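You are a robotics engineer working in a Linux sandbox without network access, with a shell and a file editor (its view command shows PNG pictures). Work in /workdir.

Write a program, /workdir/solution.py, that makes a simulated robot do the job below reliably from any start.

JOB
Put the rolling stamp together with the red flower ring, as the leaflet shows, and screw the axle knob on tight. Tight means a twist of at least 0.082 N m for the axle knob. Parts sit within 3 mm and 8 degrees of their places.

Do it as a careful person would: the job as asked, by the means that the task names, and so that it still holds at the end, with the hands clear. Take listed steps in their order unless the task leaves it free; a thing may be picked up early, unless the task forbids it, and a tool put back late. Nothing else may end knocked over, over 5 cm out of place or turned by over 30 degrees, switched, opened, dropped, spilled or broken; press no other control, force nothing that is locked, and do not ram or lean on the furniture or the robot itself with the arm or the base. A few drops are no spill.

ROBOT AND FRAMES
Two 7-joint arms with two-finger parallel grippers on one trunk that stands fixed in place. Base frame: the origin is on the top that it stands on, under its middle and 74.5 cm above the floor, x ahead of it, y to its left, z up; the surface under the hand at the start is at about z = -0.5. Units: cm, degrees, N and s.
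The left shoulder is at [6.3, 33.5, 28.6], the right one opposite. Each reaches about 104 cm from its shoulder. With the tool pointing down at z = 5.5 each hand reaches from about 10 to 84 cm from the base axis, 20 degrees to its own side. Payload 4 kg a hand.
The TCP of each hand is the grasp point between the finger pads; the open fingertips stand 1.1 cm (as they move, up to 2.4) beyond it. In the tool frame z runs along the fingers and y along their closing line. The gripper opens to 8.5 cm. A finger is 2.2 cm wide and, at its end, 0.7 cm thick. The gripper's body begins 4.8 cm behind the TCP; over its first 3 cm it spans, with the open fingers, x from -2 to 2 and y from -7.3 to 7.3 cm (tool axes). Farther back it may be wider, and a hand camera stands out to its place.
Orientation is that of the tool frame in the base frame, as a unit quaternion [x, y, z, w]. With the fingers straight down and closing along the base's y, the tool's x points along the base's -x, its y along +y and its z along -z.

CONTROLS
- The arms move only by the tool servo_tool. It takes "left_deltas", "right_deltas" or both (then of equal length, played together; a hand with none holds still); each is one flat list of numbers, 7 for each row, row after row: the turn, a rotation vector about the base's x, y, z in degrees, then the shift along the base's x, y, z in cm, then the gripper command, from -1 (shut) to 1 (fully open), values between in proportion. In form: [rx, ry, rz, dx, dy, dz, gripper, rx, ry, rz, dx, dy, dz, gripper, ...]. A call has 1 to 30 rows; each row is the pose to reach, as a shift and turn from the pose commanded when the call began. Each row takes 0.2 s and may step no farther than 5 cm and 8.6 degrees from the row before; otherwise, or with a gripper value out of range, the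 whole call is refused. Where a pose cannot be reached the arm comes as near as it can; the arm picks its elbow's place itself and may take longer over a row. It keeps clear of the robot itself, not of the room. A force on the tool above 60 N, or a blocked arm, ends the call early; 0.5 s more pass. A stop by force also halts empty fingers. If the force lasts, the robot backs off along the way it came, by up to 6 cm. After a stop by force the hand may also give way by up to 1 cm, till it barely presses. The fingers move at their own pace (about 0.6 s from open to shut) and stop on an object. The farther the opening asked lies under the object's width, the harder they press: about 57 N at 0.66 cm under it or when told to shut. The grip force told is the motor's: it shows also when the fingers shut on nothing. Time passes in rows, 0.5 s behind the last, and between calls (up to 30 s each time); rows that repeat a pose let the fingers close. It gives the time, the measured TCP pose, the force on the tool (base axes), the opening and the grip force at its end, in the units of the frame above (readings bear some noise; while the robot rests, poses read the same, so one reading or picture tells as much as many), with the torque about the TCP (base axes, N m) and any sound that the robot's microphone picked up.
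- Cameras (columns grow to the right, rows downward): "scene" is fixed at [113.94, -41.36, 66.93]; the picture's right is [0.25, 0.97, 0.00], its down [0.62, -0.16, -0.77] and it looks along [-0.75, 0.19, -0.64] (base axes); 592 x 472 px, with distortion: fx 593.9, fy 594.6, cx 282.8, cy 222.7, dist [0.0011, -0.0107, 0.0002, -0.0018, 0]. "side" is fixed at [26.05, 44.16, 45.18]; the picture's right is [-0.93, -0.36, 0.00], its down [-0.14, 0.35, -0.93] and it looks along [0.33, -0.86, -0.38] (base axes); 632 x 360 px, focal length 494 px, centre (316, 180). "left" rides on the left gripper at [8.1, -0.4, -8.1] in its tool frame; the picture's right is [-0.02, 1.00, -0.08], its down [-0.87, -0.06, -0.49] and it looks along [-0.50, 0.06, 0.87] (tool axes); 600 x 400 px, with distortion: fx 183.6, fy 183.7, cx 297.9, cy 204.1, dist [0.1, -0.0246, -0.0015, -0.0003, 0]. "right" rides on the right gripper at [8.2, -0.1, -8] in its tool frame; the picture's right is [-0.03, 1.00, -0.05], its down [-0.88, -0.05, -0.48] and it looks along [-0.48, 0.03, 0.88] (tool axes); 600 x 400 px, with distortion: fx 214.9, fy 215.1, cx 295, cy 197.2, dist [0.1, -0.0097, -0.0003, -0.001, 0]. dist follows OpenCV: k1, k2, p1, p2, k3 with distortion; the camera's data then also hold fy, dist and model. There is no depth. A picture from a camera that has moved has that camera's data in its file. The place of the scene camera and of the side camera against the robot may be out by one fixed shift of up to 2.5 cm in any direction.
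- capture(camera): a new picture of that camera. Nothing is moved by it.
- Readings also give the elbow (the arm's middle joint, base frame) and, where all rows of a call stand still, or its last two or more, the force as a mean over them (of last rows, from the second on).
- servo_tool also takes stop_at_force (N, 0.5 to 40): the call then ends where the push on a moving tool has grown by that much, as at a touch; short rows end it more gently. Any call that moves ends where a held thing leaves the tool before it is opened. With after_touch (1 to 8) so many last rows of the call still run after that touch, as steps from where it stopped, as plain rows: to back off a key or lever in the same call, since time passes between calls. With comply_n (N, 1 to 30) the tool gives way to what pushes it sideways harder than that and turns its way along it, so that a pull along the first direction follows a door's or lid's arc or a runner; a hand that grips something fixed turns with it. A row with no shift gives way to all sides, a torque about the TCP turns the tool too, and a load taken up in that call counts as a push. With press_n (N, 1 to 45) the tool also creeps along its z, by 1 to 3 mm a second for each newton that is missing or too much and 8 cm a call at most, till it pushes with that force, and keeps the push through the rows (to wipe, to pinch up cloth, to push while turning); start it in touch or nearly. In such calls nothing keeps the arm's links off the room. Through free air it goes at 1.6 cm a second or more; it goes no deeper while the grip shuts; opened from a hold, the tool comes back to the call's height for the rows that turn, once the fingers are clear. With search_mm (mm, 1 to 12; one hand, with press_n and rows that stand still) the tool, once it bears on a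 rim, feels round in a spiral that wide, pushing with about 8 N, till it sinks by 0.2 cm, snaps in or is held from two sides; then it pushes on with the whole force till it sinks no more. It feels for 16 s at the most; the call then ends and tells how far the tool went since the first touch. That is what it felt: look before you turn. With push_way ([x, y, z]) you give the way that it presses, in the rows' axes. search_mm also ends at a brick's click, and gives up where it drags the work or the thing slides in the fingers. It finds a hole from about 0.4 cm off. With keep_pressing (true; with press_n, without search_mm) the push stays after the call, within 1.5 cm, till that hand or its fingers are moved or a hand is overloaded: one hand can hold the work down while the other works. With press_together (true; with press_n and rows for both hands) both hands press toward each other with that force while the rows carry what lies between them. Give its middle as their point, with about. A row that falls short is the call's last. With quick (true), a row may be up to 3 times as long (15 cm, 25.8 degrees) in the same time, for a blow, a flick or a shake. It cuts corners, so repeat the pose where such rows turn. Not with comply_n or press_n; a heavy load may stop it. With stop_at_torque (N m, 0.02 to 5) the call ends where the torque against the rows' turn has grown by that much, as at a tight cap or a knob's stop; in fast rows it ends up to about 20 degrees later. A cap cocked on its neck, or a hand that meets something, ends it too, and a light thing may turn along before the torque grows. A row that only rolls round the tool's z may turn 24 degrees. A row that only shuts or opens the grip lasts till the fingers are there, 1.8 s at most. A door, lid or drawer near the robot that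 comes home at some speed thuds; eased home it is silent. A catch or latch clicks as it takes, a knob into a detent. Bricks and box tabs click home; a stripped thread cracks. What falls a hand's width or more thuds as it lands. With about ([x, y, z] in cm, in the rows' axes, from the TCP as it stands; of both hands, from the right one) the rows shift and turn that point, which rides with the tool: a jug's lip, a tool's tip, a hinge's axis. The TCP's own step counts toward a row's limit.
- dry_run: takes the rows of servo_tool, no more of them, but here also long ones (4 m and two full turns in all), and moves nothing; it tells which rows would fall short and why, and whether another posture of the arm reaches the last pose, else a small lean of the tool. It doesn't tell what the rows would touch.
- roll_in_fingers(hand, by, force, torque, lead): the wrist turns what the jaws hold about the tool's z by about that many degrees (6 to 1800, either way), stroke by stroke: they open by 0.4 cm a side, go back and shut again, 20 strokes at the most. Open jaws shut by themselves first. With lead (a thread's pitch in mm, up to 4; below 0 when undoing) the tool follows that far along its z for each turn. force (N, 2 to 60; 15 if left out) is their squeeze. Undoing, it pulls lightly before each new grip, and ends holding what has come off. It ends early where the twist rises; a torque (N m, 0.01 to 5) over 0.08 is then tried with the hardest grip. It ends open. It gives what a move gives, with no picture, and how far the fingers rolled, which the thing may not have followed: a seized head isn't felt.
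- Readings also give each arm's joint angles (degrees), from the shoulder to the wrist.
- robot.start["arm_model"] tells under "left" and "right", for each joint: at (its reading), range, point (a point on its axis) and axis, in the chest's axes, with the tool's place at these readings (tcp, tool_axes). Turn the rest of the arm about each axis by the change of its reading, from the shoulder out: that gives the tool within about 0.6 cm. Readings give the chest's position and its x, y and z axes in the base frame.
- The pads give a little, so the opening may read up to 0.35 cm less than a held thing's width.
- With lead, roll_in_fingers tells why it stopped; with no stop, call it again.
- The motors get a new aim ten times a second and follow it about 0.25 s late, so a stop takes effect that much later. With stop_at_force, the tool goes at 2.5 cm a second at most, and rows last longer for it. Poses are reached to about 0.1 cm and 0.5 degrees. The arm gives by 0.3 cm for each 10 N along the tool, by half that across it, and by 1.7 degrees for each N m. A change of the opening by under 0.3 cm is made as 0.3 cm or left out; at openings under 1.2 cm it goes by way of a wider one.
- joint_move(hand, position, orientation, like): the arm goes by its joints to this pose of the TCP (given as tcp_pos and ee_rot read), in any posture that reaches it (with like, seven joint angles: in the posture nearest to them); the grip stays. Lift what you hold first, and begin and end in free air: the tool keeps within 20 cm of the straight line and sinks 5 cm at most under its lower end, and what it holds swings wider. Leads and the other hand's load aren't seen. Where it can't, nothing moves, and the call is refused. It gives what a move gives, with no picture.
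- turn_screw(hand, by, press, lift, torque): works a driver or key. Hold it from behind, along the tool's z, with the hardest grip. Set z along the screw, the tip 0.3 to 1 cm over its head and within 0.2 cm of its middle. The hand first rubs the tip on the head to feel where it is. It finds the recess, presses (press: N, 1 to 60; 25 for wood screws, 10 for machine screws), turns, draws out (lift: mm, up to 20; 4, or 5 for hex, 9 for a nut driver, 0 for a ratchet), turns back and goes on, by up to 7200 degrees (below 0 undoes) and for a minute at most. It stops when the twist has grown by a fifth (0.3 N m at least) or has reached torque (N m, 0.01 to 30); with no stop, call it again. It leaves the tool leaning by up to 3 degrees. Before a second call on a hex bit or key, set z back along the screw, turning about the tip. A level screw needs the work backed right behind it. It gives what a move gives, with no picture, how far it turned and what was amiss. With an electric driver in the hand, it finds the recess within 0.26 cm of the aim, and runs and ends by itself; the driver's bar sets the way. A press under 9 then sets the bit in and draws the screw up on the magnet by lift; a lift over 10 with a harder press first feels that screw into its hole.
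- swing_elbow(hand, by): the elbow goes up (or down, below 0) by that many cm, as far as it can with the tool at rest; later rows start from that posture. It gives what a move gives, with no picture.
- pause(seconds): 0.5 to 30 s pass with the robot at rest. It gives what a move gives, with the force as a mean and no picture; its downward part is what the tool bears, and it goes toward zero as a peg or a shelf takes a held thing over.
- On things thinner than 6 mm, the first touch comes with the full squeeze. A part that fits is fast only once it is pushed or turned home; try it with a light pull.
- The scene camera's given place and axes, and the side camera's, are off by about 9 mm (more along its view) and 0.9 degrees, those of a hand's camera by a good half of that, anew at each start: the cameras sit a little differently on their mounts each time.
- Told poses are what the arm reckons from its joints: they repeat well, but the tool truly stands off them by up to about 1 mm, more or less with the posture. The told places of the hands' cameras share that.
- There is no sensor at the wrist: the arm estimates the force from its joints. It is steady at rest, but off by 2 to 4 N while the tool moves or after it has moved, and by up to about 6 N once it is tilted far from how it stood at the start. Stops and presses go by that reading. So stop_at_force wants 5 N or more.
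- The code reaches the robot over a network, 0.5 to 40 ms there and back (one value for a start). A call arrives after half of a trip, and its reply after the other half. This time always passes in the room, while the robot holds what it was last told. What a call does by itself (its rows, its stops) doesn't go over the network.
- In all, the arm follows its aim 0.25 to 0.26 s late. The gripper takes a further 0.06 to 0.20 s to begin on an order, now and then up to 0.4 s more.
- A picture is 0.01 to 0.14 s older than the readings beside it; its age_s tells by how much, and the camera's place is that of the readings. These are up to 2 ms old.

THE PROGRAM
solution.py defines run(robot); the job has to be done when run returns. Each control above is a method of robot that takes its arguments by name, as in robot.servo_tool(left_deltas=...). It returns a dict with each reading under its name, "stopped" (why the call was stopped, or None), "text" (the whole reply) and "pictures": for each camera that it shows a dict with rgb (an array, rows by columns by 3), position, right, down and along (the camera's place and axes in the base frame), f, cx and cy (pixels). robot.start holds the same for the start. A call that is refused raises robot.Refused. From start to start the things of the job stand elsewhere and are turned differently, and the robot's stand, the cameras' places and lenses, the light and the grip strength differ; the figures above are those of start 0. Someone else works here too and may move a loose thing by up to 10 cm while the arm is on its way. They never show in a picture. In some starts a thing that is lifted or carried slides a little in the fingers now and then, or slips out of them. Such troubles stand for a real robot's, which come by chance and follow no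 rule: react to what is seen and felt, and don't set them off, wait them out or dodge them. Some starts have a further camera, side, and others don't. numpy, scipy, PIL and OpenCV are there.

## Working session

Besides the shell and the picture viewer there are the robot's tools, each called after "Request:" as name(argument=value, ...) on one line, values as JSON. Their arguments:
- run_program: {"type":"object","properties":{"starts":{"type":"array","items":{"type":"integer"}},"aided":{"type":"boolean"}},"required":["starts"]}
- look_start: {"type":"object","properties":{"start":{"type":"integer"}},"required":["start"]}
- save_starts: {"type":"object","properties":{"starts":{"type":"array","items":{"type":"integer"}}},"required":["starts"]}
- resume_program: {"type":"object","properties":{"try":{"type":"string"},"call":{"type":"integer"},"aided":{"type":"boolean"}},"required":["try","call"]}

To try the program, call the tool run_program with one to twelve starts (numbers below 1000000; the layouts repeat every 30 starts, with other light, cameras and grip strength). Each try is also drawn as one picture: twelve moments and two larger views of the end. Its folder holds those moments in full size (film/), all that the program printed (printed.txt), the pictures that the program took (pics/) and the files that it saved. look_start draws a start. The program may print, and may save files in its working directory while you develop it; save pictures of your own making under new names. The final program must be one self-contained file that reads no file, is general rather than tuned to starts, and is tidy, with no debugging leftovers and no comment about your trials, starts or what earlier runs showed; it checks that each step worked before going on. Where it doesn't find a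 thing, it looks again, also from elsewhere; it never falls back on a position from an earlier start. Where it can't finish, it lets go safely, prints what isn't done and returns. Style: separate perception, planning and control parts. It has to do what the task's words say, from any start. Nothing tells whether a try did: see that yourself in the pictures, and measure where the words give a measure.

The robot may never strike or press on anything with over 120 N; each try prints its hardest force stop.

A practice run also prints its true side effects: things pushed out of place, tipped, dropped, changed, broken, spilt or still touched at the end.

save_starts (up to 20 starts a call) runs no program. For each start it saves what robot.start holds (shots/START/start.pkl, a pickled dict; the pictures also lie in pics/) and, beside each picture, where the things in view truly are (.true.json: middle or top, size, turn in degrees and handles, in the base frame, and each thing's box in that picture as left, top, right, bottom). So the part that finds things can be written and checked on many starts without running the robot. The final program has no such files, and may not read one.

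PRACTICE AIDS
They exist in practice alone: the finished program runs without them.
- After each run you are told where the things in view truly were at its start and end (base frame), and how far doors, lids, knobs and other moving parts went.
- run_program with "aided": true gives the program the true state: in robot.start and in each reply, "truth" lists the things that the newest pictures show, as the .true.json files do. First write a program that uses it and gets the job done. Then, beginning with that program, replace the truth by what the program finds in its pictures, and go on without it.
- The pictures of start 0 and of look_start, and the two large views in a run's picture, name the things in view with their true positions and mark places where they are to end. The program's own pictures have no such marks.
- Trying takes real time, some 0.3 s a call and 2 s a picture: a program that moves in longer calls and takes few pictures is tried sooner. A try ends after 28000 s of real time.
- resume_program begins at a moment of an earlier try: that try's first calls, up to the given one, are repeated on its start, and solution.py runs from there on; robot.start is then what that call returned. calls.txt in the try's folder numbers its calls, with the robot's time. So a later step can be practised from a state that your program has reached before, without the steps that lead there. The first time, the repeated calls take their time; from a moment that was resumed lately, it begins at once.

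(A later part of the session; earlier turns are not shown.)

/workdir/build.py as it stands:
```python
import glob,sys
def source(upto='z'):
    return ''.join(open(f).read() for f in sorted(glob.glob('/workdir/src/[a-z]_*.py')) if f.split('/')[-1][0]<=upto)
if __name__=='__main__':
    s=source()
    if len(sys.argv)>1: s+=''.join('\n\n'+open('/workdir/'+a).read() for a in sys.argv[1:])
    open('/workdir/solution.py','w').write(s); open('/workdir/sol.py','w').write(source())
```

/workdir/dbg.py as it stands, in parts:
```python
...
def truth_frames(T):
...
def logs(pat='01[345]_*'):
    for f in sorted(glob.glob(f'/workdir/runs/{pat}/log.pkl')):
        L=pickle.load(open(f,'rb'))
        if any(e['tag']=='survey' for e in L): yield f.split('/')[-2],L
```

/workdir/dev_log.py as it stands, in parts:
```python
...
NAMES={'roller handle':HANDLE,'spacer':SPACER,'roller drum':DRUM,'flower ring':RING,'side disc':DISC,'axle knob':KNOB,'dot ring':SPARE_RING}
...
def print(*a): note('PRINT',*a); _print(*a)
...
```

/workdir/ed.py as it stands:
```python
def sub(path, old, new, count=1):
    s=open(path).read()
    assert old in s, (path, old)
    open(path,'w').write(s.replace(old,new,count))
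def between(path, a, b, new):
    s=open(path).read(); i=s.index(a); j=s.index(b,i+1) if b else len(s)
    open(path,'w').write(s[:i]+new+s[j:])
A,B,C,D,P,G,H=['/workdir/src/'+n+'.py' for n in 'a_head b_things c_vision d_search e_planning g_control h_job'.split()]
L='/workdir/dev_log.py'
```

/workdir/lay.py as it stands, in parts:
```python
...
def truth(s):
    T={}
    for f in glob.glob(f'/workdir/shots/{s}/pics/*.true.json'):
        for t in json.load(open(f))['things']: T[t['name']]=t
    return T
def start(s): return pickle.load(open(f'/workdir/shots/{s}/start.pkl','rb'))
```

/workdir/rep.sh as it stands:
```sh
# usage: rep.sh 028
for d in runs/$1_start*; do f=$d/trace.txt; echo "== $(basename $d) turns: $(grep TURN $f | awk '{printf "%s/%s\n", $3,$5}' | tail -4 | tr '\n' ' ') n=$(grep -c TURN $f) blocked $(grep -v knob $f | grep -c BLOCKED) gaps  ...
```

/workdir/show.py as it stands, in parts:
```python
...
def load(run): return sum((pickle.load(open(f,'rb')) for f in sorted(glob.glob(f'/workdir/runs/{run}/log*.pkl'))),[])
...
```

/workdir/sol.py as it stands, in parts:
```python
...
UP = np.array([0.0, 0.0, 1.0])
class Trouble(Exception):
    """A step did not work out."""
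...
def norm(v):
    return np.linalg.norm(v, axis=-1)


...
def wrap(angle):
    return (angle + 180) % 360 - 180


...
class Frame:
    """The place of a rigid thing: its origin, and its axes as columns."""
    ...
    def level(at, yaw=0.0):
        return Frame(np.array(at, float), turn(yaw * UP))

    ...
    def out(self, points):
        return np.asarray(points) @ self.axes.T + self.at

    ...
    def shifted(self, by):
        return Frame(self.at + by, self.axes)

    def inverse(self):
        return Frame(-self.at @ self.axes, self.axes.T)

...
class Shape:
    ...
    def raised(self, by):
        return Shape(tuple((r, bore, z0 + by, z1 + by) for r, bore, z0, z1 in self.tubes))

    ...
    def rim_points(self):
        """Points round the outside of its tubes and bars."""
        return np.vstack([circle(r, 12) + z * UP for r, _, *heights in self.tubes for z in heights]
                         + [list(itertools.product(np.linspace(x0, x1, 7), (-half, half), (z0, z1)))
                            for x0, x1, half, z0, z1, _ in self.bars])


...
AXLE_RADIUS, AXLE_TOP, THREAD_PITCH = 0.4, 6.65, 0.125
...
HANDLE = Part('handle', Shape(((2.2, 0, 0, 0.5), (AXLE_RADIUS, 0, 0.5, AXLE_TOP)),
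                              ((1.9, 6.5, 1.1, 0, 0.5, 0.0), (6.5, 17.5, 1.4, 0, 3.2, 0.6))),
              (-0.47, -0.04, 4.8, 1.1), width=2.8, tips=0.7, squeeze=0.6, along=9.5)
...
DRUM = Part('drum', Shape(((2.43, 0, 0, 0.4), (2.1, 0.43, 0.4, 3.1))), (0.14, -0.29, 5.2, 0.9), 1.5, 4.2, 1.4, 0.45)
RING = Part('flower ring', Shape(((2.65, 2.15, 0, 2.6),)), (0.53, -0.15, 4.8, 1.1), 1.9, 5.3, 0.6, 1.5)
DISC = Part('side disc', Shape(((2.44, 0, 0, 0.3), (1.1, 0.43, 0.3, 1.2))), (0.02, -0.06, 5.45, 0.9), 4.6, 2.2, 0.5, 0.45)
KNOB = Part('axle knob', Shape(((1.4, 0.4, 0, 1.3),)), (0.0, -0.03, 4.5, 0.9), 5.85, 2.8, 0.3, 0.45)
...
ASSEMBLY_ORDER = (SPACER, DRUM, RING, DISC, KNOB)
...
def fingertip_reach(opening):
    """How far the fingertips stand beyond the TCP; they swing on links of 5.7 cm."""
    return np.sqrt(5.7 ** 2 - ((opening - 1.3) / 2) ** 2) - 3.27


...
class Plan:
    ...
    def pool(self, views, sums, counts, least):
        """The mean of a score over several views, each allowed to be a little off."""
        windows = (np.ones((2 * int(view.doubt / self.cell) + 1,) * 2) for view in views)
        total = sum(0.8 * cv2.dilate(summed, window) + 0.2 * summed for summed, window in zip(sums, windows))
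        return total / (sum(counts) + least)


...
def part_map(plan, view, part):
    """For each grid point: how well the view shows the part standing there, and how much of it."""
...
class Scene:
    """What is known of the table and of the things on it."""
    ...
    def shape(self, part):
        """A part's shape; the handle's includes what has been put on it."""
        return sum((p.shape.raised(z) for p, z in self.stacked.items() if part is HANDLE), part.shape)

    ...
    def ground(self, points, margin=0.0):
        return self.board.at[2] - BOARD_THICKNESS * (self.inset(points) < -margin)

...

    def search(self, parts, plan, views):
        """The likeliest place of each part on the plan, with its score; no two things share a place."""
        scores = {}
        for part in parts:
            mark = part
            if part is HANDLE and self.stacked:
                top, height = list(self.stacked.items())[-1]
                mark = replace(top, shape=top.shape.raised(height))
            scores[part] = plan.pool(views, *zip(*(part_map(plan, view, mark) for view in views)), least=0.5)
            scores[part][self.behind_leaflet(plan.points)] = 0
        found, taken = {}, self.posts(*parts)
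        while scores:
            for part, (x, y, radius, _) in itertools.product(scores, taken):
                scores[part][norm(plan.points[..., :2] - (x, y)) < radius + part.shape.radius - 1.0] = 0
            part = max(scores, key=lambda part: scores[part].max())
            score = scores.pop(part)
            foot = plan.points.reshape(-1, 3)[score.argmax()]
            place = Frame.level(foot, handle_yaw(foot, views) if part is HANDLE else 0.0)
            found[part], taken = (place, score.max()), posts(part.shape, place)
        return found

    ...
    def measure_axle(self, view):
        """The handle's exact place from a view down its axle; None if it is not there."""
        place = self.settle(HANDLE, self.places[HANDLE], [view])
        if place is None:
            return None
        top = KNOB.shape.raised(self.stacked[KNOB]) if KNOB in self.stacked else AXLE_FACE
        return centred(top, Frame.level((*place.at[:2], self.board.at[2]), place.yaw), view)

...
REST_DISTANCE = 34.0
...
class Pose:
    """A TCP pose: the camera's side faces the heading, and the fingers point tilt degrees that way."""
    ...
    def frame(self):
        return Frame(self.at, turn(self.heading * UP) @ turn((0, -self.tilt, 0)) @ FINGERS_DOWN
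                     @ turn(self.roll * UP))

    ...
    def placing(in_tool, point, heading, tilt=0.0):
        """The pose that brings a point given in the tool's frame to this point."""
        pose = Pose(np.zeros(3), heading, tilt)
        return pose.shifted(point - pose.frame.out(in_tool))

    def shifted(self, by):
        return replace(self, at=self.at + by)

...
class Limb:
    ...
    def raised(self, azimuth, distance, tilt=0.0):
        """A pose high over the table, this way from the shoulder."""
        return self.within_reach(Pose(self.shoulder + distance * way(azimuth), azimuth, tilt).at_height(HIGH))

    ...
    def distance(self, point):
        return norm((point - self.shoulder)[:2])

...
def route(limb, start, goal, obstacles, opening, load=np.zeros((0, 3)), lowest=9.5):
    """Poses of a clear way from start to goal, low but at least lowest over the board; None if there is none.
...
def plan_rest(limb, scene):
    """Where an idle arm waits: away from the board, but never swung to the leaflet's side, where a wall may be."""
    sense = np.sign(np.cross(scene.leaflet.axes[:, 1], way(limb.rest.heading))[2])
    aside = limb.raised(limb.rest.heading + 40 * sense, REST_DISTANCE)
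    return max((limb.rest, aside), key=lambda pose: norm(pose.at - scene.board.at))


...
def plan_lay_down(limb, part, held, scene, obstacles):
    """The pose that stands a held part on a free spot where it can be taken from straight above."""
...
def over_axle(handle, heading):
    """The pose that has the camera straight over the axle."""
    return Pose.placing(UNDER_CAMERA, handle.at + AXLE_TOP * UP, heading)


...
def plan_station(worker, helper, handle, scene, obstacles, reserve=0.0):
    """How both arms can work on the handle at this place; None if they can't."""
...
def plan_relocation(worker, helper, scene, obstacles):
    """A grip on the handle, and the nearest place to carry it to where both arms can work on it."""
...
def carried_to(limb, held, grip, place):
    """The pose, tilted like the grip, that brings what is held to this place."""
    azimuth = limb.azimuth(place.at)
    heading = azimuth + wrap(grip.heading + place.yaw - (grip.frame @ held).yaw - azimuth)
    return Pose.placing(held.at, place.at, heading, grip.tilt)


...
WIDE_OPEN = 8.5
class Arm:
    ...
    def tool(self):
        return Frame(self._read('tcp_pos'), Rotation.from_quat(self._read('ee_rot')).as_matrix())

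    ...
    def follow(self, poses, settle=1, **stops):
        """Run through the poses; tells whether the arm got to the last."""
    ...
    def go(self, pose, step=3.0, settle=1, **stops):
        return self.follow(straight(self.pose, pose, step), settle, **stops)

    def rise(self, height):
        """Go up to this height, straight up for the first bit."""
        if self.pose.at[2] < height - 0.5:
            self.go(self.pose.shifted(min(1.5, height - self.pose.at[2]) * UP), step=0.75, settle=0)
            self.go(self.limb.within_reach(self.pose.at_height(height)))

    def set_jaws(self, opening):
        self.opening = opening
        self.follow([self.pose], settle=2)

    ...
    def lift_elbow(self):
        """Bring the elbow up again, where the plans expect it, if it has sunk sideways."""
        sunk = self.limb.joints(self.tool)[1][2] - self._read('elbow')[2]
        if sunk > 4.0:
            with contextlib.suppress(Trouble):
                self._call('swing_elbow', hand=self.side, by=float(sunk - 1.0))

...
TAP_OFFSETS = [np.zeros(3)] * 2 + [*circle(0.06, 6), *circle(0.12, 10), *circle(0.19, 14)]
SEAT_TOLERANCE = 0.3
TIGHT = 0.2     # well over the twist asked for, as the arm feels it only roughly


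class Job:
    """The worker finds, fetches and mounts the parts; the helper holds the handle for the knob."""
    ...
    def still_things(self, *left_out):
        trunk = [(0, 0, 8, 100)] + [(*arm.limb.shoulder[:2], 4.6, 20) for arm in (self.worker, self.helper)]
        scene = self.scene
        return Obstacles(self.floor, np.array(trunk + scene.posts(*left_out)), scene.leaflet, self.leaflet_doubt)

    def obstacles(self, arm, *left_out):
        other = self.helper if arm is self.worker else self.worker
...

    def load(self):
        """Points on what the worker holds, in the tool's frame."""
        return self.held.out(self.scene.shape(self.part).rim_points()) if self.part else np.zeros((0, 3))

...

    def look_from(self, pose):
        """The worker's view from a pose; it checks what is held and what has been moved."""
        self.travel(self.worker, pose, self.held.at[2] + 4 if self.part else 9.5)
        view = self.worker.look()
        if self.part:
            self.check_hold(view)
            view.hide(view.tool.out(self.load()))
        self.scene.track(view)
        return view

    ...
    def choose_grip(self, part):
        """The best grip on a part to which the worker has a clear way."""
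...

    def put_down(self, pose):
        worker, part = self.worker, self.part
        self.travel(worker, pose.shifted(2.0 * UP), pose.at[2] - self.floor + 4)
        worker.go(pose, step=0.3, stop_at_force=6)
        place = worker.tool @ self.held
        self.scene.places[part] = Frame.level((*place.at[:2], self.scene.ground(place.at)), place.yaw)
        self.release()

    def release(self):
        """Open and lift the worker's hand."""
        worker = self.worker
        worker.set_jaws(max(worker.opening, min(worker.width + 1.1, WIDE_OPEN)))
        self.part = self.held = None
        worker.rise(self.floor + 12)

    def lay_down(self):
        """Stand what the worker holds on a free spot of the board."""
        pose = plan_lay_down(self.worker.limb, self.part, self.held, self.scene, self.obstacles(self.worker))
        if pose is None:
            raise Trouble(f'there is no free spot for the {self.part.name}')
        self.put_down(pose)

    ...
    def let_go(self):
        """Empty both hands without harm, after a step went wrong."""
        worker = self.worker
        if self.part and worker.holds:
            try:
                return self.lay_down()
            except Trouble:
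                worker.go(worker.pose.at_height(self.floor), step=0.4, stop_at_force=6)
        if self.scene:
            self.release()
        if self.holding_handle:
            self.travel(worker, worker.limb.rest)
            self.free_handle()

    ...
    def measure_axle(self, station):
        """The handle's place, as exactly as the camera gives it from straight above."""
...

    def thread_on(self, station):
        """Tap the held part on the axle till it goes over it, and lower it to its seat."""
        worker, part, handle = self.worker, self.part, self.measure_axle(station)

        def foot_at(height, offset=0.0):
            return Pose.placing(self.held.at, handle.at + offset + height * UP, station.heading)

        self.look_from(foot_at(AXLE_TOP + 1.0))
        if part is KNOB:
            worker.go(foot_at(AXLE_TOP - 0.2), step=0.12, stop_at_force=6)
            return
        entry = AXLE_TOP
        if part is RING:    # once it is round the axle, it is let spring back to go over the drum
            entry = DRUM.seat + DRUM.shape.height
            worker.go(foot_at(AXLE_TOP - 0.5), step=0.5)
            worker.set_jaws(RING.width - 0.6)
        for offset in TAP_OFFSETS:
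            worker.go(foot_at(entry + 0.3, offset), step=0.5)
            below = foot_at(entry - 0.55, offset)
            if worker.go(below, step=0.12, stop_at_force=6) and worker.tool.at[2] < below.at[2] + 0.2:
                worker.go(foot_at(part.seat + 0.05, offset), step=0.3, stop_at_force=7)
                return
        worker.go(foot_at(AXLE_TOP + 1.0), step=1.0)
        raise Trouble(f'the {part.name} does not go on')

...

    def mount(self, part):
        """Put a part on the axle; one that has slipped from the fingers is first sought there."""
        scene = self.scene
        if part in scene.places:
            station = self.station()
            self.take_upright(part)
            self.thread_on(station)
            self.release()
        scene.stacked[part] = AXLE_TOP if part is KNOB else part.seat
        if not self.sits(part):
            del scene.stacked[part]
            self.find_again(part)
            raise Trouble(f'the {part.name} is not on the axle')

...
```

```bash
cd /workdir && export OMP_NUM_THREADS=1 && grep -B12 -A4 "does not go on" runs/028_start16/trace.txt | cut -c1-200; ls runs/028_start16/film; for r in 025_start0 025_start1 025_start3 025_start11 025_start16 028_start8; do grep -B1 -A2 "'thread_on', 'set_jaws'" runs/$r/trace.txt | cut -c1-150; echo; done
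```

```text
192 r t 309.8 ['mount', 'thread_on'] [65.93, -14.77, 8.19] F [-1.7, -0.7, -2.2] T -0.03 el 52.78 w 5.2 41.9  
193 r t 311.4 ['mount', 'thread_on'] [66.01, -14.73, 8.13] F [-1.4, -1.2, -1.3] T -0.02 el 52.7 w 5.2 41.7 stopped in row 6 (right hand): the force on the tool changed by as muc 
   TAP flower ring BLOCKED [0.054 0.18  4.8  ] [-1.4 -1.2 -1.3]
194 r t 312.4 ['mount', 'thread_on'] [66.02, -14.73, 8.22] F [-0.8, -0.7, -1.8] T -0.03 el 52.7 w 5.2 42.1  
195 r t 314.0 ['mount', 'thread_on'] [66.01, -14.73, 8.11] F [-1.0, -1.4, -0.8] T 0.02 el 52.7 w 5.2 41.8 stopped in row 6 (right hand): the force on the tool changed by as muc 
   TAP flower ring BLOCKED [0.054 0.18  4.78 ] [-1.  -1.4 -0.8]
196 r t 315.4 ['mount', 'thread_on'] [65.94, -14.61, 11.03] F [0.8, -0.3, -1.7] T 0.03 el 53.8 w 5.2 41.7  
197 r t 317.7 ['put_down', 'travel'] [45.81, -3.84, 9.2] F [-0.9, -0.3, -0.2] T -0.01 el 62.2 w 5.2 42.5 stopped in row 10 (right hand): the force on the tool passed its limit 
198 r t 318.8 ['_run_code', 'let_go'] [46.04, -3.68, 9.28] F [-1.0, -0.3, 0.2] T -0.03 el 61.39 w 5.2 41.9 stopped in row 3 (right hand): the force on the tool changed by as muc 
199 r t 319.9 ['release', 'set_jaws'] [45.95, -3.8, 9.2] F [0.3, -2.0, -0.6] T 0.08 el 61.32 w 6.33 0.0  
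200 r t 320.9 ['release', 'rise'] [45.94, -3.83, 10.72] F [-0.3, -1.4, -1.8] T -0.1 el 61.9 w 6.33 0.2  
201 r t 321.8 ['release', 'rise'] [45.88, -3.86, 12.37] F [-0.7, -0.4, -2.0] T -0.1 el 62.6 w 6.33 0.1  
PRINT the flower ring does not go on; trying again
202 r t 324.2 ['look_from', 'travel'] [59.57, -20.29, 16.01] F [-1.1, -0.2, 0.3] T -0.11 el 60.8 w 6.33 0.0  
203 pic ['_run_code', 'mount', 'sits', 'look_from']
   axle None
   SITS flower ring False
00_0s.png
01_40s.png
02_58s.png
03_108s.png
04_129s.png
05_165s.png
06_195s.png
07_242s.png
08_285s.png
09_355s.png
10_420s.png
11_508s.png
85 r t 165.6 ['mount', 'thread_on'] [54.88, -29.63, 9.06] F [0.4, 2.5, 0.9] T 0.07 el 61.4 w 3.88 2.7  []
86 r t 167.6 ['thread_on', 'set_jaws'] [54.87, -29.64, 9.04] F [0.4, 2.6, 1.0] T 0.07 el 61.29 w 5.2 31.9  []
87 r t 168.9 ['mount', 'thread_on'] [54.92, -29.63, 7.79] F [-0.6, 1.6, 0.8] T 0.07 el 60.81 w 5.2 32.3  []
88 r t 171.2 ['mount', 'thread_on'] [54.93, -29.63, 6.96] F [-0.3, 1.7, 0.0] T 0.04 el 60.39 w 5.2 32.4  []

124 r t 229.2 ['mount', 'thread_on'] [49.22, -18.14, 9.54] F [-0.6, -0.9, -0.6] T 0.33 el 63.11 w 3.87 4.6  []
125 r t 231.0 ['thread_on', 'set_jaws'] [49.3, -18.1, 9.52] F [0.0, -0.5, -1.4] T 0.28 el 62.99 w 5.19 44.0  []
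126 r t 232.3 ['mount', 'thread_on'] [49.22, -18.12, 8.27] F [-0.3, 0.7, 0.1] T 0.29 el 62.49 w 5.19 43.7  []
127 r t 234.6 ['mount', 'thread_on'] [49.26, -18.12, 7.45] F [0.3, -0.2, 0.3] T 0.17 el 62.1 w 5.19 44.1  []

98 l t 186.5 ['mount', 'thread_on'] [43.05, 56.45, 8.8] F [0.2, 0.7, 1.0] T 0.21 el 63.21 w 3.93 4.7  []
99 l t 188.3 ['thread_on', 'set_jaws'] [43.05, 56.45, 8.78] F [0.1, 0.6, 1.3] T 0.21 el 63.21 w 5.28 35.9  []
100 l t 189.6 ['mount', 'thread_on'] [43.05, 56.47, 7.49] F [0.1, 0.4, 0.7] T 0.3 el 62.5 w 5.28 35.7  []
101 l t 191.9 ['mount', 'thread_on'] [43.07, 56.45, 6.7] F [0.0, -0.3, 1.5] T 0.23 el 62.12 w 5.28 36.0  []

127 r t 222.0 ['mount', 'thread_on'] [63.18, -4.21, 9.41] F [0.4, 1.2, -1.8] T 0.05 el 50.89 w 3.84 4.6  []
128 r t 223.8 ['thread_on', 'set_jaws'] [63.18, -4.21, 9.38] F [0.4, 1.2, -1.6] T 0.04 el 50.89 w 5.2 45.6  []
129 r t 225.2 ['mount', 'thread_on'] [63.14, -4.25, 8.15] F [-1.0, 1.1, -1.0] T 0.15 el 50.41 w 5.2 45.0  []
130 r t 227.5 ['mount', 'thread_on'] [63.15, -4.23, 7.33] F [-0.6, 1.0, -0.2] T 0.17 el 50.09 w 5.2 45.2  []

97 r t 181.7 ['mount', 'thread_on'] [68.07, -15.81, 9.43] F [0.3, -1.1, 1.0] T 0.12 el 51.79 w 3.88 2.2  []
98 r t 183.6 ['thread_on', 'set_jaws'] [68.07, -15.81, 9.4] F [0.3, -1.1, 1.2] T 0.12 el 51.79 w 5.28 47.7  []
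99 r t 184.9 ['mount', 'thread_on'] [68.0, -15.76, 8.16] F [0.5, -0.5, 1.1] T 0.14 el 51.41 w 5.28 48.3  []
100 r t 187.2 ['mount', 'thread_on'] [68.04, -15.74, 7.36] F [0.3, -0.5, 0.9] T 0.04 el 51.01 w 5.28 47.9  []

97 r t 191.1 ['mount', 'thread_on'] [73.79, -31.47, 9.02] F [0.4, 0.6, 0.2] T -0.04 el 47.89 w 3.96 6.3  
98 r t 192.9 ['thread_on', 'set_jaws'] [73.81, -31.46, 9.09] F [0.4, 0.0, 0.1] T -0.05 el 47.89 w 5.28 33.6  
99 r t 194.3 ['mount', 'thread_on'] [73.78, -31.46, 7.77] F [-0.8, 0.9, 1.1] T 0.0 el 47.52 w 5.28 33.5  
100 r t 196.6 ['mount', 'thread_on'] [73.76, -31.48, 6.99] F [0.7, 1.2, 1.4] T -0.05 el 47.21 w 5.28 33.4  
```

View /workdir/runs/028_start16/film.png

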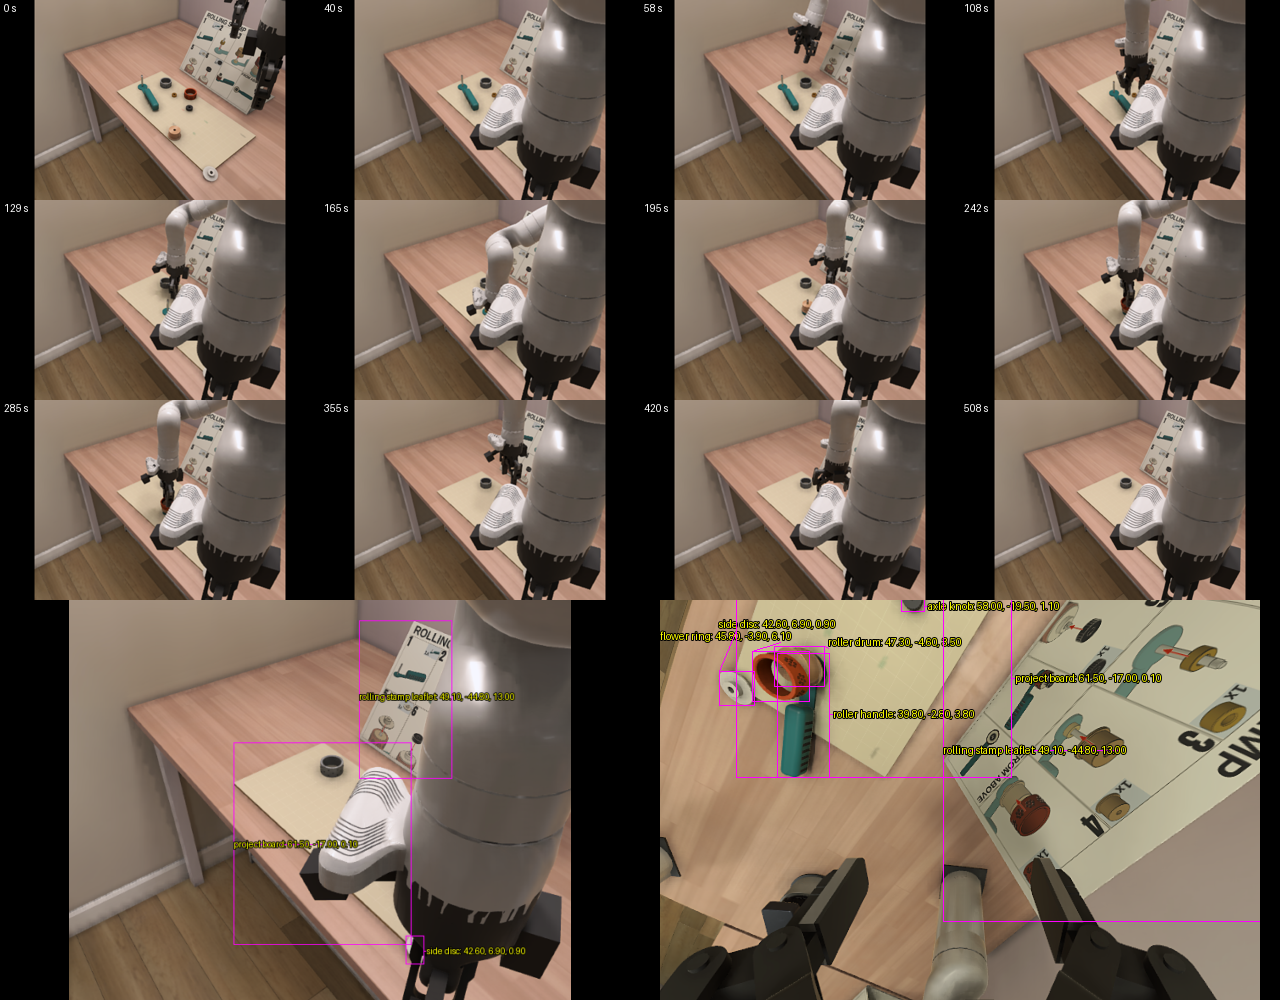

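```bash
cd /workdir && export OMP_NUM_THREADS=1 && cat > e.py <<'E'
from ed import *
sub(P,'"""Where an idle arm waits: away from the board, but never swung to the leaflet\'s side, where a wall may be."""','"""Where an idle arm waits: swung outward, unless that is to the leaflet\'s side, where a wall may be."""')
sub(P,"key=lambda pose: norm(pose.at - scene.board.at))","key=lambda pose: abs(pose.at[1]))")
sub(P,"    aside = limb.raised(limb.rest.heading + 40 * sense, REST_DISTANCE)\n    return max((limb.rest, aside), key=lambda pose: abs(pose.at[1]))","    outward = sense == np.sign(limb.shoulder[1])\n    return limb.raised(limb.rest.heading + 40 * sense, REST_DISTANCE) if outward else limb.rest")
sub(B,"1.9, 5.3, 0.6, 1.5)","1.9, 5.3, 0.6, 1.85)")
sub(H,"SEAT_TOLERANCE = 0.3\n","SEAT_TOLERANCE = 0.3\nSLIDE = 2.0     # how far a part may have slid down and still be in the fingers\n")
between(H,"    def load(self):","    def look_from",'''    def load(self, slide=0.0):
        """Points on what the worker holds, in the tool's frame."""
        if not self.part:
            return np.zeros((0, 3))
        points = self.held.out(self.scene.shape(self.part).rim_points())
        return np.r_[points, points + slide * UP]

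    def travel(self, arm, goal, lowest=9.5, slide=0.0):
        arm.lift_elbow()
        poses = route(arm.limb, arm.pose, goal, self.obstacles(arm), arm.opening, self.load(slide), lowest)
        if poses is None:
            raise Trouble(f'the {arm.side} hand has no clear way')
        if not arm.follow(poses, settle=2):
            raise Trouble(f"the {arm.side} hand did not arrive ({arm.reading['stopped']})")

''')
between(H,"    def put_down(","    def lay_down",'''    def put_down(self, pose):
        worker, part = self.worker, self.part
        self.travel(worker, pose.shifted((SLIDE + 1) * UP), pose.at[2] - self.floor + 4, SLIDE)
        if not worker.go(pose, step=0.3, stop_at_force=6):
            worker.go(pose, step=0.3, stop_at_force=6)      # the force is too rough to trust one stop
        place = worker.tool @ self.held
        self.scene.places[part] = Frame.level((*place.at[:2], self.scene.ground(place.at)), place.yaw)
        self.release()

    def release(self):
        """Open and lift the worker's hand."""
        worker = self.worker
        width = max(worker.width, self.part.width if self.part else 0)
        worker.set_jaws(max(worker.opening, min(width + 1.1, WIDE_OPEN)))
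        self.part = self.held = None
        worker.rise(self.floor + 12)

''')
sub(H,"""            try:
                return self.lay_down()""","""            try:
                worker.rise(min(worker.pose.at[2] + SLIDE + 1, self.floor + 14))
                return self.lay_down()""")
between(H,"    def thread_on(","    def mount(",'''    def ease_ring(self):
        """Open the jaws step by step till the ring in them is round again."""
        worker, reach = self.worker, fingertip_reach(self.worker.width)
        for opening in np.linspace(worker.opening, RING.width - 0.55, 5)[1:]:
            worker.set_jaws(opening)
        self.held = self.held.shifted((fingertip_reach(worker.width) - reach) * UP)

    def thread_on(self, station):
        """Tap the held part on the axle (the ring on the drum) till it goes over it, and lower it to its seat."""
        worker, part, handle = self.worker, self.part, self.measure_axle(station)

        def foot_at(height, offset=0.0):
            return Pose.placing(self.held.at, handle.at + offset + height * UP, station.heading)

        self.look_from(foot_at(AXLE_TOP + 1.2))
        if part is KNOB:
            worker.go(foot_at(AXLE_TOP - 0.2), step=0.12, stop_at_force=6)
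            return
        entry = AXLE_TOP
        if part is RING:
            entry = DRUM.seat + DRUM.shape.height
            worker.go(foot_at(entry + 0.2), step=0.4, stop_at_force=8)
            self.ease_ring()
        for offset in TAP_OFFSETS:
            above, below = foot_at(entry + 0.3, offset), foot_at(entry - 0.55, offset)
            worker.go(above, step=0.4, stop_at_force=9)
            if worker.go(below, step=0.12, stop_at_force=6) and worker.tool.at[2] < below.at[2] + 0.2:
                worker.go(foot_at(part.seat + 0.05, offset), step=0.3, stop_at_force=7)
                return
            if worker.tool.at[2] > above.at[2] + 0.2:
                break
        worker.go(foot_at(AXLE_TOP + 1.2), step=1.0)
        raise Trouble(f'the {part.name} does not go on')

    def sits(self, part):
        """Whether the fingertips feel the top of the topmost part at its height; they push it down if need be."""
        worker, station = self.worker, self.station()
        handle, top = self.measure_axle(station), self.scene.stacked[part] + part.shape.height
        worker.opening = max(2 * part.shape.tubes[-1][1] + 0.3, 1.4)
        tips = fingertip_reach(worker.opening) * UP
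        on_top = Pose.placing(tips, handle.at + top * UP, station.heading)
        self.travel(worker, Pose.placing(tips, handle.at + (AXLE_TOP + 2.5) * UP, station.heading))
        for force in (8, 14, 25):
            worker.go(on_top.shifted(-0.7 * UP), step=0.3, stop_at_force=force)
            gap = worker.tool.at[2] - on_top.at[2]
            if gap < SEAT_TOLERANCE:
                break
        worker.rise(self.floor + 12)
        return abs(gap) < SEAT_TOLERANCE

''')
between(D,"            mark = part\n","            scores[part][self.behind","""            scores[part] = np.max([plan.pool(views, *zip(*(part_map(plan, view, mark) for view in views)), least=0.5)
                                   for mark in self.marks(part)], 0)
""")
sub(D,"    def search(self, parts",'''    def marks(self, part):
        """What to search for to find a part: for the handle, its topmost part or, if that is gone, the next."""
        stack = [replace(top, shape=top.shape.raised(z)) for top, z in self.stacked.items() if part is HANDLE]
        return [part, *stack][-2:]

    def search(self, parts''')
E
python e.py; python build.py dev_log.py; cat > t7.py <<'E'
from dbg import *
from show import load
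import time, lay, sys, os
class R: pass
def truths():
    if os.path.exists('truths.pkl'): return pickle.load(open('truths.pkl','rb'))
    A={}
    for s in range(30):
        T={}
        for k in (s,s+30):
            try: T={**lay.truth(k),**T}
            except Exception: pass
        A[s]=T
    for name,L in list(logs())+[(d,load(d)[:10]) for d in os.listdir('runs') if d[:3] in('025','028')]:
        s=int(name.split('start')[1])%30
        for e in L: A[s]={**e.get('truth',{}),**A[s]}
    pickle.dump(A,open('truths.pkl','wb')); return A
A=truths()
def world(s):
    F=truth_frames(A[s]); r=R(); r.start=lay.start(s)
    sc=Scene(F['project board'],F['rolling stamp leaflet']); sc.places={NAMES[n]:f for n,f in F.items() if n in NAMES}
    j=Job(r); j.scene=sc; j.leaflet_doubt=1.5
    j.worker,j.helper=sorted((j.worker,j.helper),key=lambda a:a.limb.distance(sc.board.at))
    j.helper.pose=j.helper.limb.rest=plan_rest(j.helper.limb,sc); j.worker.pose=j.worker.limb.rest
    return j
def check(j):
    sc,w,o=j.scene,j.worker,j.helper; t=time.time()
    st=plan_station(w.limb,o.limb,sc.places[HANDLE],sc,j.still_things(HANDLE)); msg=''
    if st is None:
        r=plan_relocation(w.limb,o.limb,sc,j.still_things(HANDLE))
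        if r is None: return 'NO STATION %.0fs'%(time.time()-t)
        old=sc.places[HANDLE]
        try: g=j.choose_grip(HANDLE)
        except Trouble: return 'NO HANDLE GRIP'
        j.part,j.held=HANDLE,g.frame.inverse()@sc.places.pop(HANDLE); put=carried_to(w.limb,j.held,g,r[1])
        if not route(w.limb,g,put.shifted(3*UP),j.obstacles(w),2.2,j.load(SLIDE),put.at[2]-j.floor+4): msg+='NO CARRY '
        j.part=None
        sc.places[HANDLE]=r[1]; msg+='move %.0f cm %.0f deg (tilt %d)'%(norm(r[1].at-old.at),wrap(r[1].yaw-old.yaw),r[0].tilt)
        st=plan_station(w.limb,o.limb,sc.places[HANDLE],sc,j.still_things(HANDLE))
    msg+=' stroke %.0f'%(st.stroke[0]-st.stroke[1]); G=[]; w.pose=watch=over_axle(st.handle,st.heading)
    if not route(w.limb,watch,Pose(st.handle.at+10*UP,st.heading),j.obstacles(w),4): msg+=' NOWATCH'
    for part in ASSEMBLY_ORDER:
        try:
            g=j.choose_grip(part); txt='%d'%g.tilt; j.part,j.held=part,g.frame.inverse()@sc.places.pop(part)
            if g.tilt:
                p=plan_lay_down(w.limb,part,j.held,sc,j.obstacles(w))
                txt+='NOLAY' if not p else '' if route(w.limb,g,p.shifted(3*UP),j.obstacles(w),part.width,j.load(SLIDE),p.at[2]-j.floor+4) else 'NOLAYROUTE'
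            elif not route(w.limb,g,watch,j.obstacles(w),part.width,j.load(),j.held.at[2]+4): txt+='NOROUTE'
        except Trouble: txt='NONE(%.0f)'%w.limb.distance(sc.places.pop(part).at)
        G.append(txt); j.part=None
    return '%s %s %s %.1fs'%(w.side[0],msg,' '.join(G),time.time()-t)
if __name__=='__main__':
    for s in range(int(sys.argv[1]),30,2): print(s,check(world(s)),flush=True)
E
python -c "import t7"; (timeout 500 python t7.py 0 > o0.txt 2>&1 &) ; timeout 500 python t7.py 1 > o1.txt 2>&1; sleep 15; sort -n o0.txt o1.txt
```

```text
                                                         ~~~~~^^^
             ~^^^^^^^^^^^^^^^^^
    for s in range(int(sys.argv[1]),30,2): print(s,check(world(s)),flush=True)
    sc=Scene(F['project board'],F['rolling stamp leaflet']); sc.places={NAMES[n]:f for n,f in F.items() if n in NAMES}
  File "/workdir/t7.py", line 21, in world
  File "/workdir/t7.py", line 53, in <module>
0 r  stroke 150 0 0 0 -10 0 0.4s
KeyError: 'project board'
Traceback (most recent call last):
1 r move 1 cm -150 deg (tilt 0) stroke 150 -10 30 0 0 0 5.5s
2 l move 8 cm -15 deg (tilt 0) stroke 150 0 0 -10 -30 0 0.7s
3 l  stroke 150 0 0 -30 -20 -20 0.5s
4 l  stroke 150 0 -20 0 0 -10 0.5s
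5 r  stroke 150 10 0 0 0 0 0.4s
6 l move 10 cm -135 deg (tilt 0) stroke 150 0 -20 0 0 0 1.2s
7 l move 6 cm -75 deg (tilt 0) stroke 150 10 0 0 0 0 3.0s
8 r move 13 cm 0 deg (tilt 10) stroke 150 0 0 0 0 0 0.6s
9 l  stroke 150 0 0 0 0 0 0.4s
10 r move 2 cm 15 deg (tilt 0) stroke 150 0 0 0 0 10 1.1s
11 r move 6 cm -30 deg (tilt 0) stroke 150 30 0 0 0 20 3.0s
12 l  stroke 150 0 0 -20 0 -20 0.5s
13 l move 17 cm 30 deg (tilt -10) stroke 150 0 0 0 -20 0 0.9s
14 l  stroke 150 0 0 0 -10 -20 0.5s
15 l move 12 cm -180 deg (tilt -10) stroke 150 20 0 0 0 0 2.3s
16 r move 12 cm -30 deg (tilt 10) stroke 150 0 0 0 -20 0 0.6s
18 l move 4 cm -120 deg (tilt 0) stroke 150 0 0 0 0 0 1.3s
20 r move 4 cm 30 deg (tilt 0) stroke 150 0 0 10 -10 0 1.0s
22 r  stroke 150 0 10 0 0 0 0.5s
24 r move 16 cm -15 deg (tilt 0) stroke 150 10 20 0 0 0 1.9s
26 l move 1 cm -90 deg (tilt 0) stroke 150 0 0 30 0 10 2.0s
28 l move 2 cm 45 deg (tilt 0) stroke 150 0 0 0 0 -20 0.6s
```

```bash
cd /workdir && export OMP_NUM_THREADS=1 && timeout 500 python t7.py 19; grep -n "def plan_rest" -A6 sol.py
```

```text
19 l  stroke 150 0 -20 0 0 0 0.5s
21 r move 23 cm -75 deg (tilt 0) stroke 150 0 0 0 0 0 2.4s
23 l move 1 cm 135 deg (tilt 0) stroke 150 0 -10 0 0 -30 1.3s
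25 l move 1 cm 60 deg (tilt 0) stroke 150 0 0 0 -10 0 0.6s
27 l move 0 cm -15 deg (tilt 0) stroke 150 0 0 -20 0 0 0.8s
29 l  stroke 150 0 20 0 0 0 0.8s
936:def plan_rest(limb, scene):
937-    """Where an idle arm waits: swung outward, unless that is to the leaflet's side, where a wall may be."""
938-    sense = np.sign(np.cross(scene.leaflet.axes[:, 1], way(limb.rest.heading))[2])
939-    outward = sense == np.sign(limb.shoulder[1])
940-    return limb.raised(limb.rest.heading + 40 * sense, REST_DISTANCE) if outward else limb.rest
941-
942-
```

Request:
run_program(starts=[2,16,4,6,7,12], aided=true)

```text
start 2: the program ran to its end; ended at 537 s after 288 calls; force stops 0; side effects: none; picture: runs/029_start2/film.png
truly, at the start (base frame, cm): roller handle middle [40.0, 46.3, 3.5], turned -48.0 degrees; spacer middle [53.7, 35.8, 0.7], turned 134.0 degrees; roller drum middle [59.9, 54.4, 1.7], turned 37.0 degrees; flower ring middle [27.8, 36.7, 1.5], turned -20.0 degrees; side disc middle [21.3, 34.0, 0.8], turned 119.0 degrees; axle knob middle [53.6, 51.6, 0.8], turned 36.0 degrees; project board middle [49.2, 42.1, -0.2], turned -139.0 degrees; dot ring middle [66.6, 48.0, 1.5], turned -139.0 degrees
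truly, at the end (base frame, cm): roller handle middle [41.6, 38.2, 3.5], turned -69.0 degrees; spacer middle [38.8, 45.3, 1.2], turned -179.0 degrees; roller drum middle [38.8, 45.3, 3.2], turned 59.0 degrees; flower ring middle [38.7, 45.3, 3.4], turned 13.0 degrees; side disc middle [38.8, 45.3, 5.4], turned 176.0 degrees; axle knob middle [38.8, 45.3, 6.7], turned 56.0 degrees; project board middle [49.1, 42.2, -0.2], turned -139.0 degrees; dot ring middle [66.5, 48.0, 1.5], turned -139.0 degrees
The stamp is put together and its axle knob is tight.
calls 288 pics 53 clock 536.6 real 1078

start 16: the program ran to its end; ended at 592 s after 331 calls; force stops 0; side effects: none; picture: runs/029_start16/film.png
truly, at the start (base frame, cm): roller handle middle [77.0, -20.3, 3.8], turned 134.0 degrees; spacer middle [66.8, -25.4, 0.9], turned -44.0 degrees; roller drum middle [58.8, -3.9, 2.0], turned -84.0 degrees; flower ring middle [60.3, -27.8, 1.8], turned -109.0 degrees; side disc middle [42.7, 6.8, 0.9], turned -179.0 degrees; axle knob middle [58.1, -19.6, 1.1], turned 18.0 degrees; rolling stamp leaflet middle [49.1, -44.8, 13.0], turned 149.0 degrees; project board middle [61.5, -17.0, 0.1], turned 152.0 degrees; dot ring middle [73.1, -31.3, 1.8], turned 152.0 degrees
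truly, at the end (base frame, cm): roller handle middle [58.3, -12.9, 3.8], turned 166.0 degrees; spacer middle [65.7, -14.8, 1.4], turned -20.0 degrees; roller drum middle [65.7, -14.8, 3.5], turned -103.0 degrees; flower ring middle [65.8, -14.8, 3.7], turned -83.0 degrees; side disc middle [65.7, -14.8, 5.6], turned -159.0 degrees; axle knob middle [65.7, -14.8, 7.0], turned 39.0 degrees; rolling stamp leaflet middle [49.1, -44.8, 13.0], turned 149.0 degrees; project board middle [61.5, -17.1, 0.1], turned 152.0 degrees
the right hand did not arrive (stopped in row 7 (right hand): the held thing left the tool; the commanded pose is now the measured one); trying again
the side disc is not on the axle; trying again
the axle knob has slid in the fingers; trying again
The stamp is put together and its axle knob is tight.
calls 331 pics 70 clock 592.2 real 1056

start 4: the program ran to its end; ended at 508 s after 269 calls; force stops 0; side effects: none; picture: runs/029_start4/film.png
truly, at the start (base frame, cm): roller handle middle [48.3, 15.3, 3.5], turned -176.0 degrees; spacer middle [53.3, 23.3, 0.6], turned 145.0 degrees; roller drum middle [21.9, 28.4, 1.7], turned 31.0 degrees; flower ring middle [68.6, 26.9, 1.4], turned -12.0 degrees; side disc middle [25.9, 12.1, 0.7], turned 44.0 degrees; axle knob middle [23.1, 16.9, 0.8], turned -38.0 degrees; rolling stamp leaflet middle [51.7, -4.0, 12.7], turned -174.0 degrees; project board middle [44.6, 24.8, -0.2], turned -169.0 degrees; dot ring middle [62.6, 21.3, 1.4], turned -169.0 degrees
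truly, at the end (base frame, cm): roller handle middle [48.3, 15.3, 3.5], turned -177.0 degrees; spacer middle [56.0, 15.7, 1.1], turned 111.0 degrees; roller drum middle [56.0, 15.7, 3.2], turned 2.0 degrees; flower ring middle [56.0, 15.7, 3.3], turned -53.0 degrees; side disc middle [55.9, 15.7, 5.3], turned 98.0 degrees; axle knob middle [56.0, 15.7, 6.7], turned -34.0 degrees; rolling stamp leaflet middle [51.7, -4.0, 12.7], turned -174.0 degrees; project board middle [44.6, 24.8, -0.2], turned -169.0 degrees
The stamp is put together and its axle knob is tight.
calls 269 pics 50 clock 508.4 real 966

start 6: the program ran to its end; ended at 1153 s after 698 calls; force stops 0; side effects: none; picture: runs/029_start6/film.png
truly, at the start (base frame, cm): roller handle middle [43.9, 51.3, 3.5], turned 40.0 degrees; spacer middle [61.5, 63.4, 0.7], turned -74.0 degrees; roller drum middle [20.5, 44.6, 1.8], turned 108.0 degrees; flower ring middle [30.2, 53.7, 1.5], turned -52.0 degrees; side disc middle [34.0, 32.6, 0.8], turned -53.0 degrees; axle knob middle [51.3, 42.8, 0.9], turned 28.0 degrees; rolling stamp leaflet middle [45.4, 17.9, 12.8], turned -140.0 degrees; dot ring middle [59.1, 53.9, 1.5], turned -143.0 degrees; project board middle [41.3, 49.1, -0.1], turned -143.0 degrees
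truly, at the end (base frame, cm): roller handle middle [38.4, 48.4, 3.5], turned -95.0 degrees; spacer middle [39.1, 56.0, 1.2], turned -57.0 degrees; roller drum middle [39.1, 56.0, 3.3], turned 119.0 degrees; flower ring middle [30.2, 53.7, 1.5], turned -52.0 degrees; side disc middle [34.0, 32.6, 0.8], turned -53.0 degrees; axle knob middle [51.3, 42.8, 0.9], turned 28.0 degrees; project board middle [41.3, 49.1, -0.1], turned -143.0 degrees; dot ring middle [59.1, 53.9, 1.5], turned -143.0 degrees; rolling stamp leaflet middle [45.4, 17.9, 12.8], turned -140.0 degrees
the flower ring was not found; trying again
the flower ring is not where it is seen; trying again
the flower ring is not where it is seen; trying again
the flower ring was not found; trying again
the flower ring is not where it is seen; trying again
the flower ring is not where it is seen; trying again
the flower ring is not where it is seen; trying again
the flower ring was not found. Not done: putting on the flower ring, putting on the side disc, putting on the axle knob, screwing the axle knob tight.
calls 698 pics 322 clock 1152.7 real 975

start 7: the program ran to its end; ended at 506 s after 268 calls; force stops 0; side effects: none; picture: runs/029_start7/film.png
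truly, at the start (base frame, cm): roller handle middle [52.0, 30.1, 3.6], turned 21.0 degrees; spacer middle [79.0, 21.2, 0.1], turned 81.0 degrees; roller drum middle [30.1, 22.7, 1.8], turned 10.0 degrees; flower ring middle [51.3, 39.4, 1.6], turned 116.0 degrees; side disc middle [32.5, 14.1, 0.9], turned 170.0 degrees; axle knob middle [67.3, 37.8, 0.9], turned 178.0 degrees; rolling stamp leaflet middle [59.2, -1.7, 12.8], turned -165.0 degrees; project board middle [51.8, 31.2, -0.1], turned -161.0 degrees
truly, at the end (base frame, cm): roller handle middle [44.3, 23.0, 3.6], turned -40.0 degrees; spacer middle [38.4, 27.9, 1.3], turned 106.0 degrees; roller drum middle [38.4, 27.9, 3.3], turned 100.0 degrees; flower ring middle [38.4, 27.9, 3.5], turned 123.0 degrees; side disc middle [38.4, 28.0, 5.5], turned -139.0 degrees; axle knob middle [38.4, 28.0, 6.8], turned 178.0 degrees; project board middle [51.8, 31.2, -0.1], turned -161.0 degrees; rolling stamp leaflet middle [59.2, -1.7, 12.8], turned -165.0 degrees
The stamp is put together and its axle knob is tight.
calls 268 pics 51 clock 506.3 real 927

start 12: the program ran to its end; ended at 510 s after 267 calls; force stops 0; side effects: none; picture: runs/029_start12/film.png
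truly, at the start (base frame, cm): roller handle middle [44.2, 20.8, 3.9], turned -114.0 degrees; spacer middle [53.3, 25.0, 1.1], turned 77.0 degrees; roller drum middle [64.9, 29.6, 2.1], turned -15.0 degrees; flower ring middle [17.0, 21.9, 1.9], turned 84.0 degrees; side disc middle [35.0, 9.3, 1.2], turned 93.0 degrees; axle knob middle [26.7, 29.5, 1.2], turned -75.0 degrees; rolling stamp leaflet middle [36.4, -12.8, 13.1], turned -169.0 degrees; project board middle [41.6, 18.3, 0.2], turned 178.0 degrees; dot ring middle [58.3, 10.7, 1.9], turned 178.0 degrees
truly, at the end (base frame, cm): roller handle middle [44.1, 20.6, 3.9], turned -114.0 degrees; spacer middle [47.2, 27.6, 1.6], turned 105.0 degrees; roller drum middle [47.2, 27.6, 3.6], turned -3.0 degrees; flower ring middle [47.3, 27.6, 3.8], turned 133.0 degrees; side disc middle [47.2, 27.6, 5.8], turned 140.0 degrees; axle knob middle [47.2, 27.6, 7.1], turned -58.0 degrees; rolling stamp leaflet middle [36.4, -12.8, 13.1], turned -169.0 degrees; project board middle [41.6, 18.3, 0.2], turned 178.0 degrees
The stamp is put together and its axle knob is tight.
calls 267 pics 50 clock 510.4 real 1026
```

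```bash
cd /workdir && export OMP_NUM_THREADS=1 && bash rep.sh 029; grep -B8 -m1 "measure flower" runs/029_start6/trace.txt | cut -c1-130; grep -B3 -A8 "held thing left" runs/029_start16/trace.txt | head -14 | cut -c1-220; n=$(grep -B1 -m1 "measure flower" runs/029_start6/trace.txt | head -1 | cut -d' ' -f1); python show.py 029_start6 $((n-2)) $((n+4))
```

```text
== 029_start12 turns: 0/5.97 0/5.92 1/5.87 1/5.87  n=16 blocked 0 gaps -0.03 -0.02 -0.02 -0.04 -0.03 -0.01  minelbow 52.89 lifts 3 0
== 029_start16 turns: 0/5.97 0/5.92 1/5.90 1/5.89  n=16 blocked 0 gaps -0.03 -0.04 0.02 -0.73 -0.02 -0.03 -0.03  minelbow 44.6 lifts 15 1
== 029_start2 turns: 0/5.93 0/5.88 1/5.86 1/5.86  n=17 blocked 0 gaps 0.08 0.08 0.09 0.08 0.06 0.10  minelbow 43.12 lifts 2 0
== 029_start4 turns: 0/5.97 0/5.92 1/5.90 1/5.90  n=16 blocked 0 gaps 0.06 0.05 0.10 0.06 0.04 0.06  minelbow 49.8 lifts 5 0
== 029_start6 turns:  n=0 blocked 0 gaps 0.01 0.02  minelbow 49.51 lifts 3 0
== 029_start7 turns: 0/5.97 0/5.92 1/5.87 1/5.87  n=16 blocked 0 gaps 0.01 0.01 0.03 -0.00 -0.00 0.02  minelbow 41.48 lifts 1 0
   PRESS gap 0.02 {'stop_at_force': 8}
96 l t 200.6 ['sits', 'rise'] [38.89, 55.95, 8.75] F [0.6, -0.5, -1.0] T 0.12 el 64.1 w 1.4 0.1  
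97 l t 201.7 ['sits', 'rise'] [38.91, 55.97, 12.18] F [-1.6, -0.7, -1.3] T 0.09 el 65.49 w 1.4 0.0  
   SITS drum True
98 l t 203.9 ['look_from', 'travel'] [23.89, 48.27, 11.78] F [0.2, 0.7, 0.7] T 0.13 el 69.8 w 6.96 0.0  
99 pic ['take_upright', 'take', 'locate', 'look_from']
100 l t 205.7 ['look_from', 'travel'] [30.11, 53.7, 6.34] F [-0.2, 0.9, 0.8] T 0.18 el 65.7 w 6.96 0.0  
101 pic ['take_upright', 'take', 'locate', 'look_from']
   measure flower ring None
134 r t 241.5 ['close_on', 'set_jaws'] [42.35, 6.97, 3.44] F [-0.8, 0.4, 0.8] T 0.07 el 56.19 w 2.16 31.3  
135 pic ['_run_code', 'mount', 'take_upright', 'take']
   taken side disc [0.72 0.12] true (array([ 0.01, -0.01,  0.09]), 15)
136 r t 243.3 ['put_down', 'travel'] [45.41, -9.24, 11.57] F [0.3, -0.5, -1.2] T -0.13 el 61.88 w 1.72 0.1 stopped in row 7 (right hand): the held thing left the tool; the comma ['heard: thud']
137 r t 244.4 ['release', 'set_jaws'] [45.41, -9.24, 11.54] F [0.6, -0.7, -1.1] T -0.04 el 62.0 w 3.32 0.0  
138 r t 245.4 ['release', 'rise'] [45.39, -9.26, 12.45] F [0.5, -1.1, -2.4] T -0.06 el 62.3 w 3.32 0.0  
139 r t 246.3 ['release', 'rise'] [45.39, -9.25, 12.41] F [0.5, -1.0, -2.4] T -0.04 el 62.3 w 3.32 0.1  
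PRINT the right hand did not arrive (stopped in row 7 (right hand): the held thing left the tool; the commanded pose is now the measured one); trying again
140 r t 248.5 ['look_from', 'travel'] [58.79, -18.98, 16.05] F [-1.0, -1.3, -0.7] T 0.0 el 61.3 w 3.32 0.0  
141 pic ['mount', 'sits', 'measure_axle', 'look_from']
   axle (array([ 65.75, -14.64,   0.47]), np.float64(166.3), array([0.03, 0.01, 0.07]))
142 r t 250.4 ['sits', 'travel'] [65.73, -14.64, 12.01] F [-0.5, -1.8, 0.4] T 0.04 el 54.5 w 1.44 0.1  
143 r t 253.9 ['mount', 'sits'] [65.75, -14.63, 7.97] F [0.2, -1.4, 0.7] T 0.03 el 52.91 w 1.44 0.1  
   PRESS gap -0.73 {'stop_at_force': 8}
```

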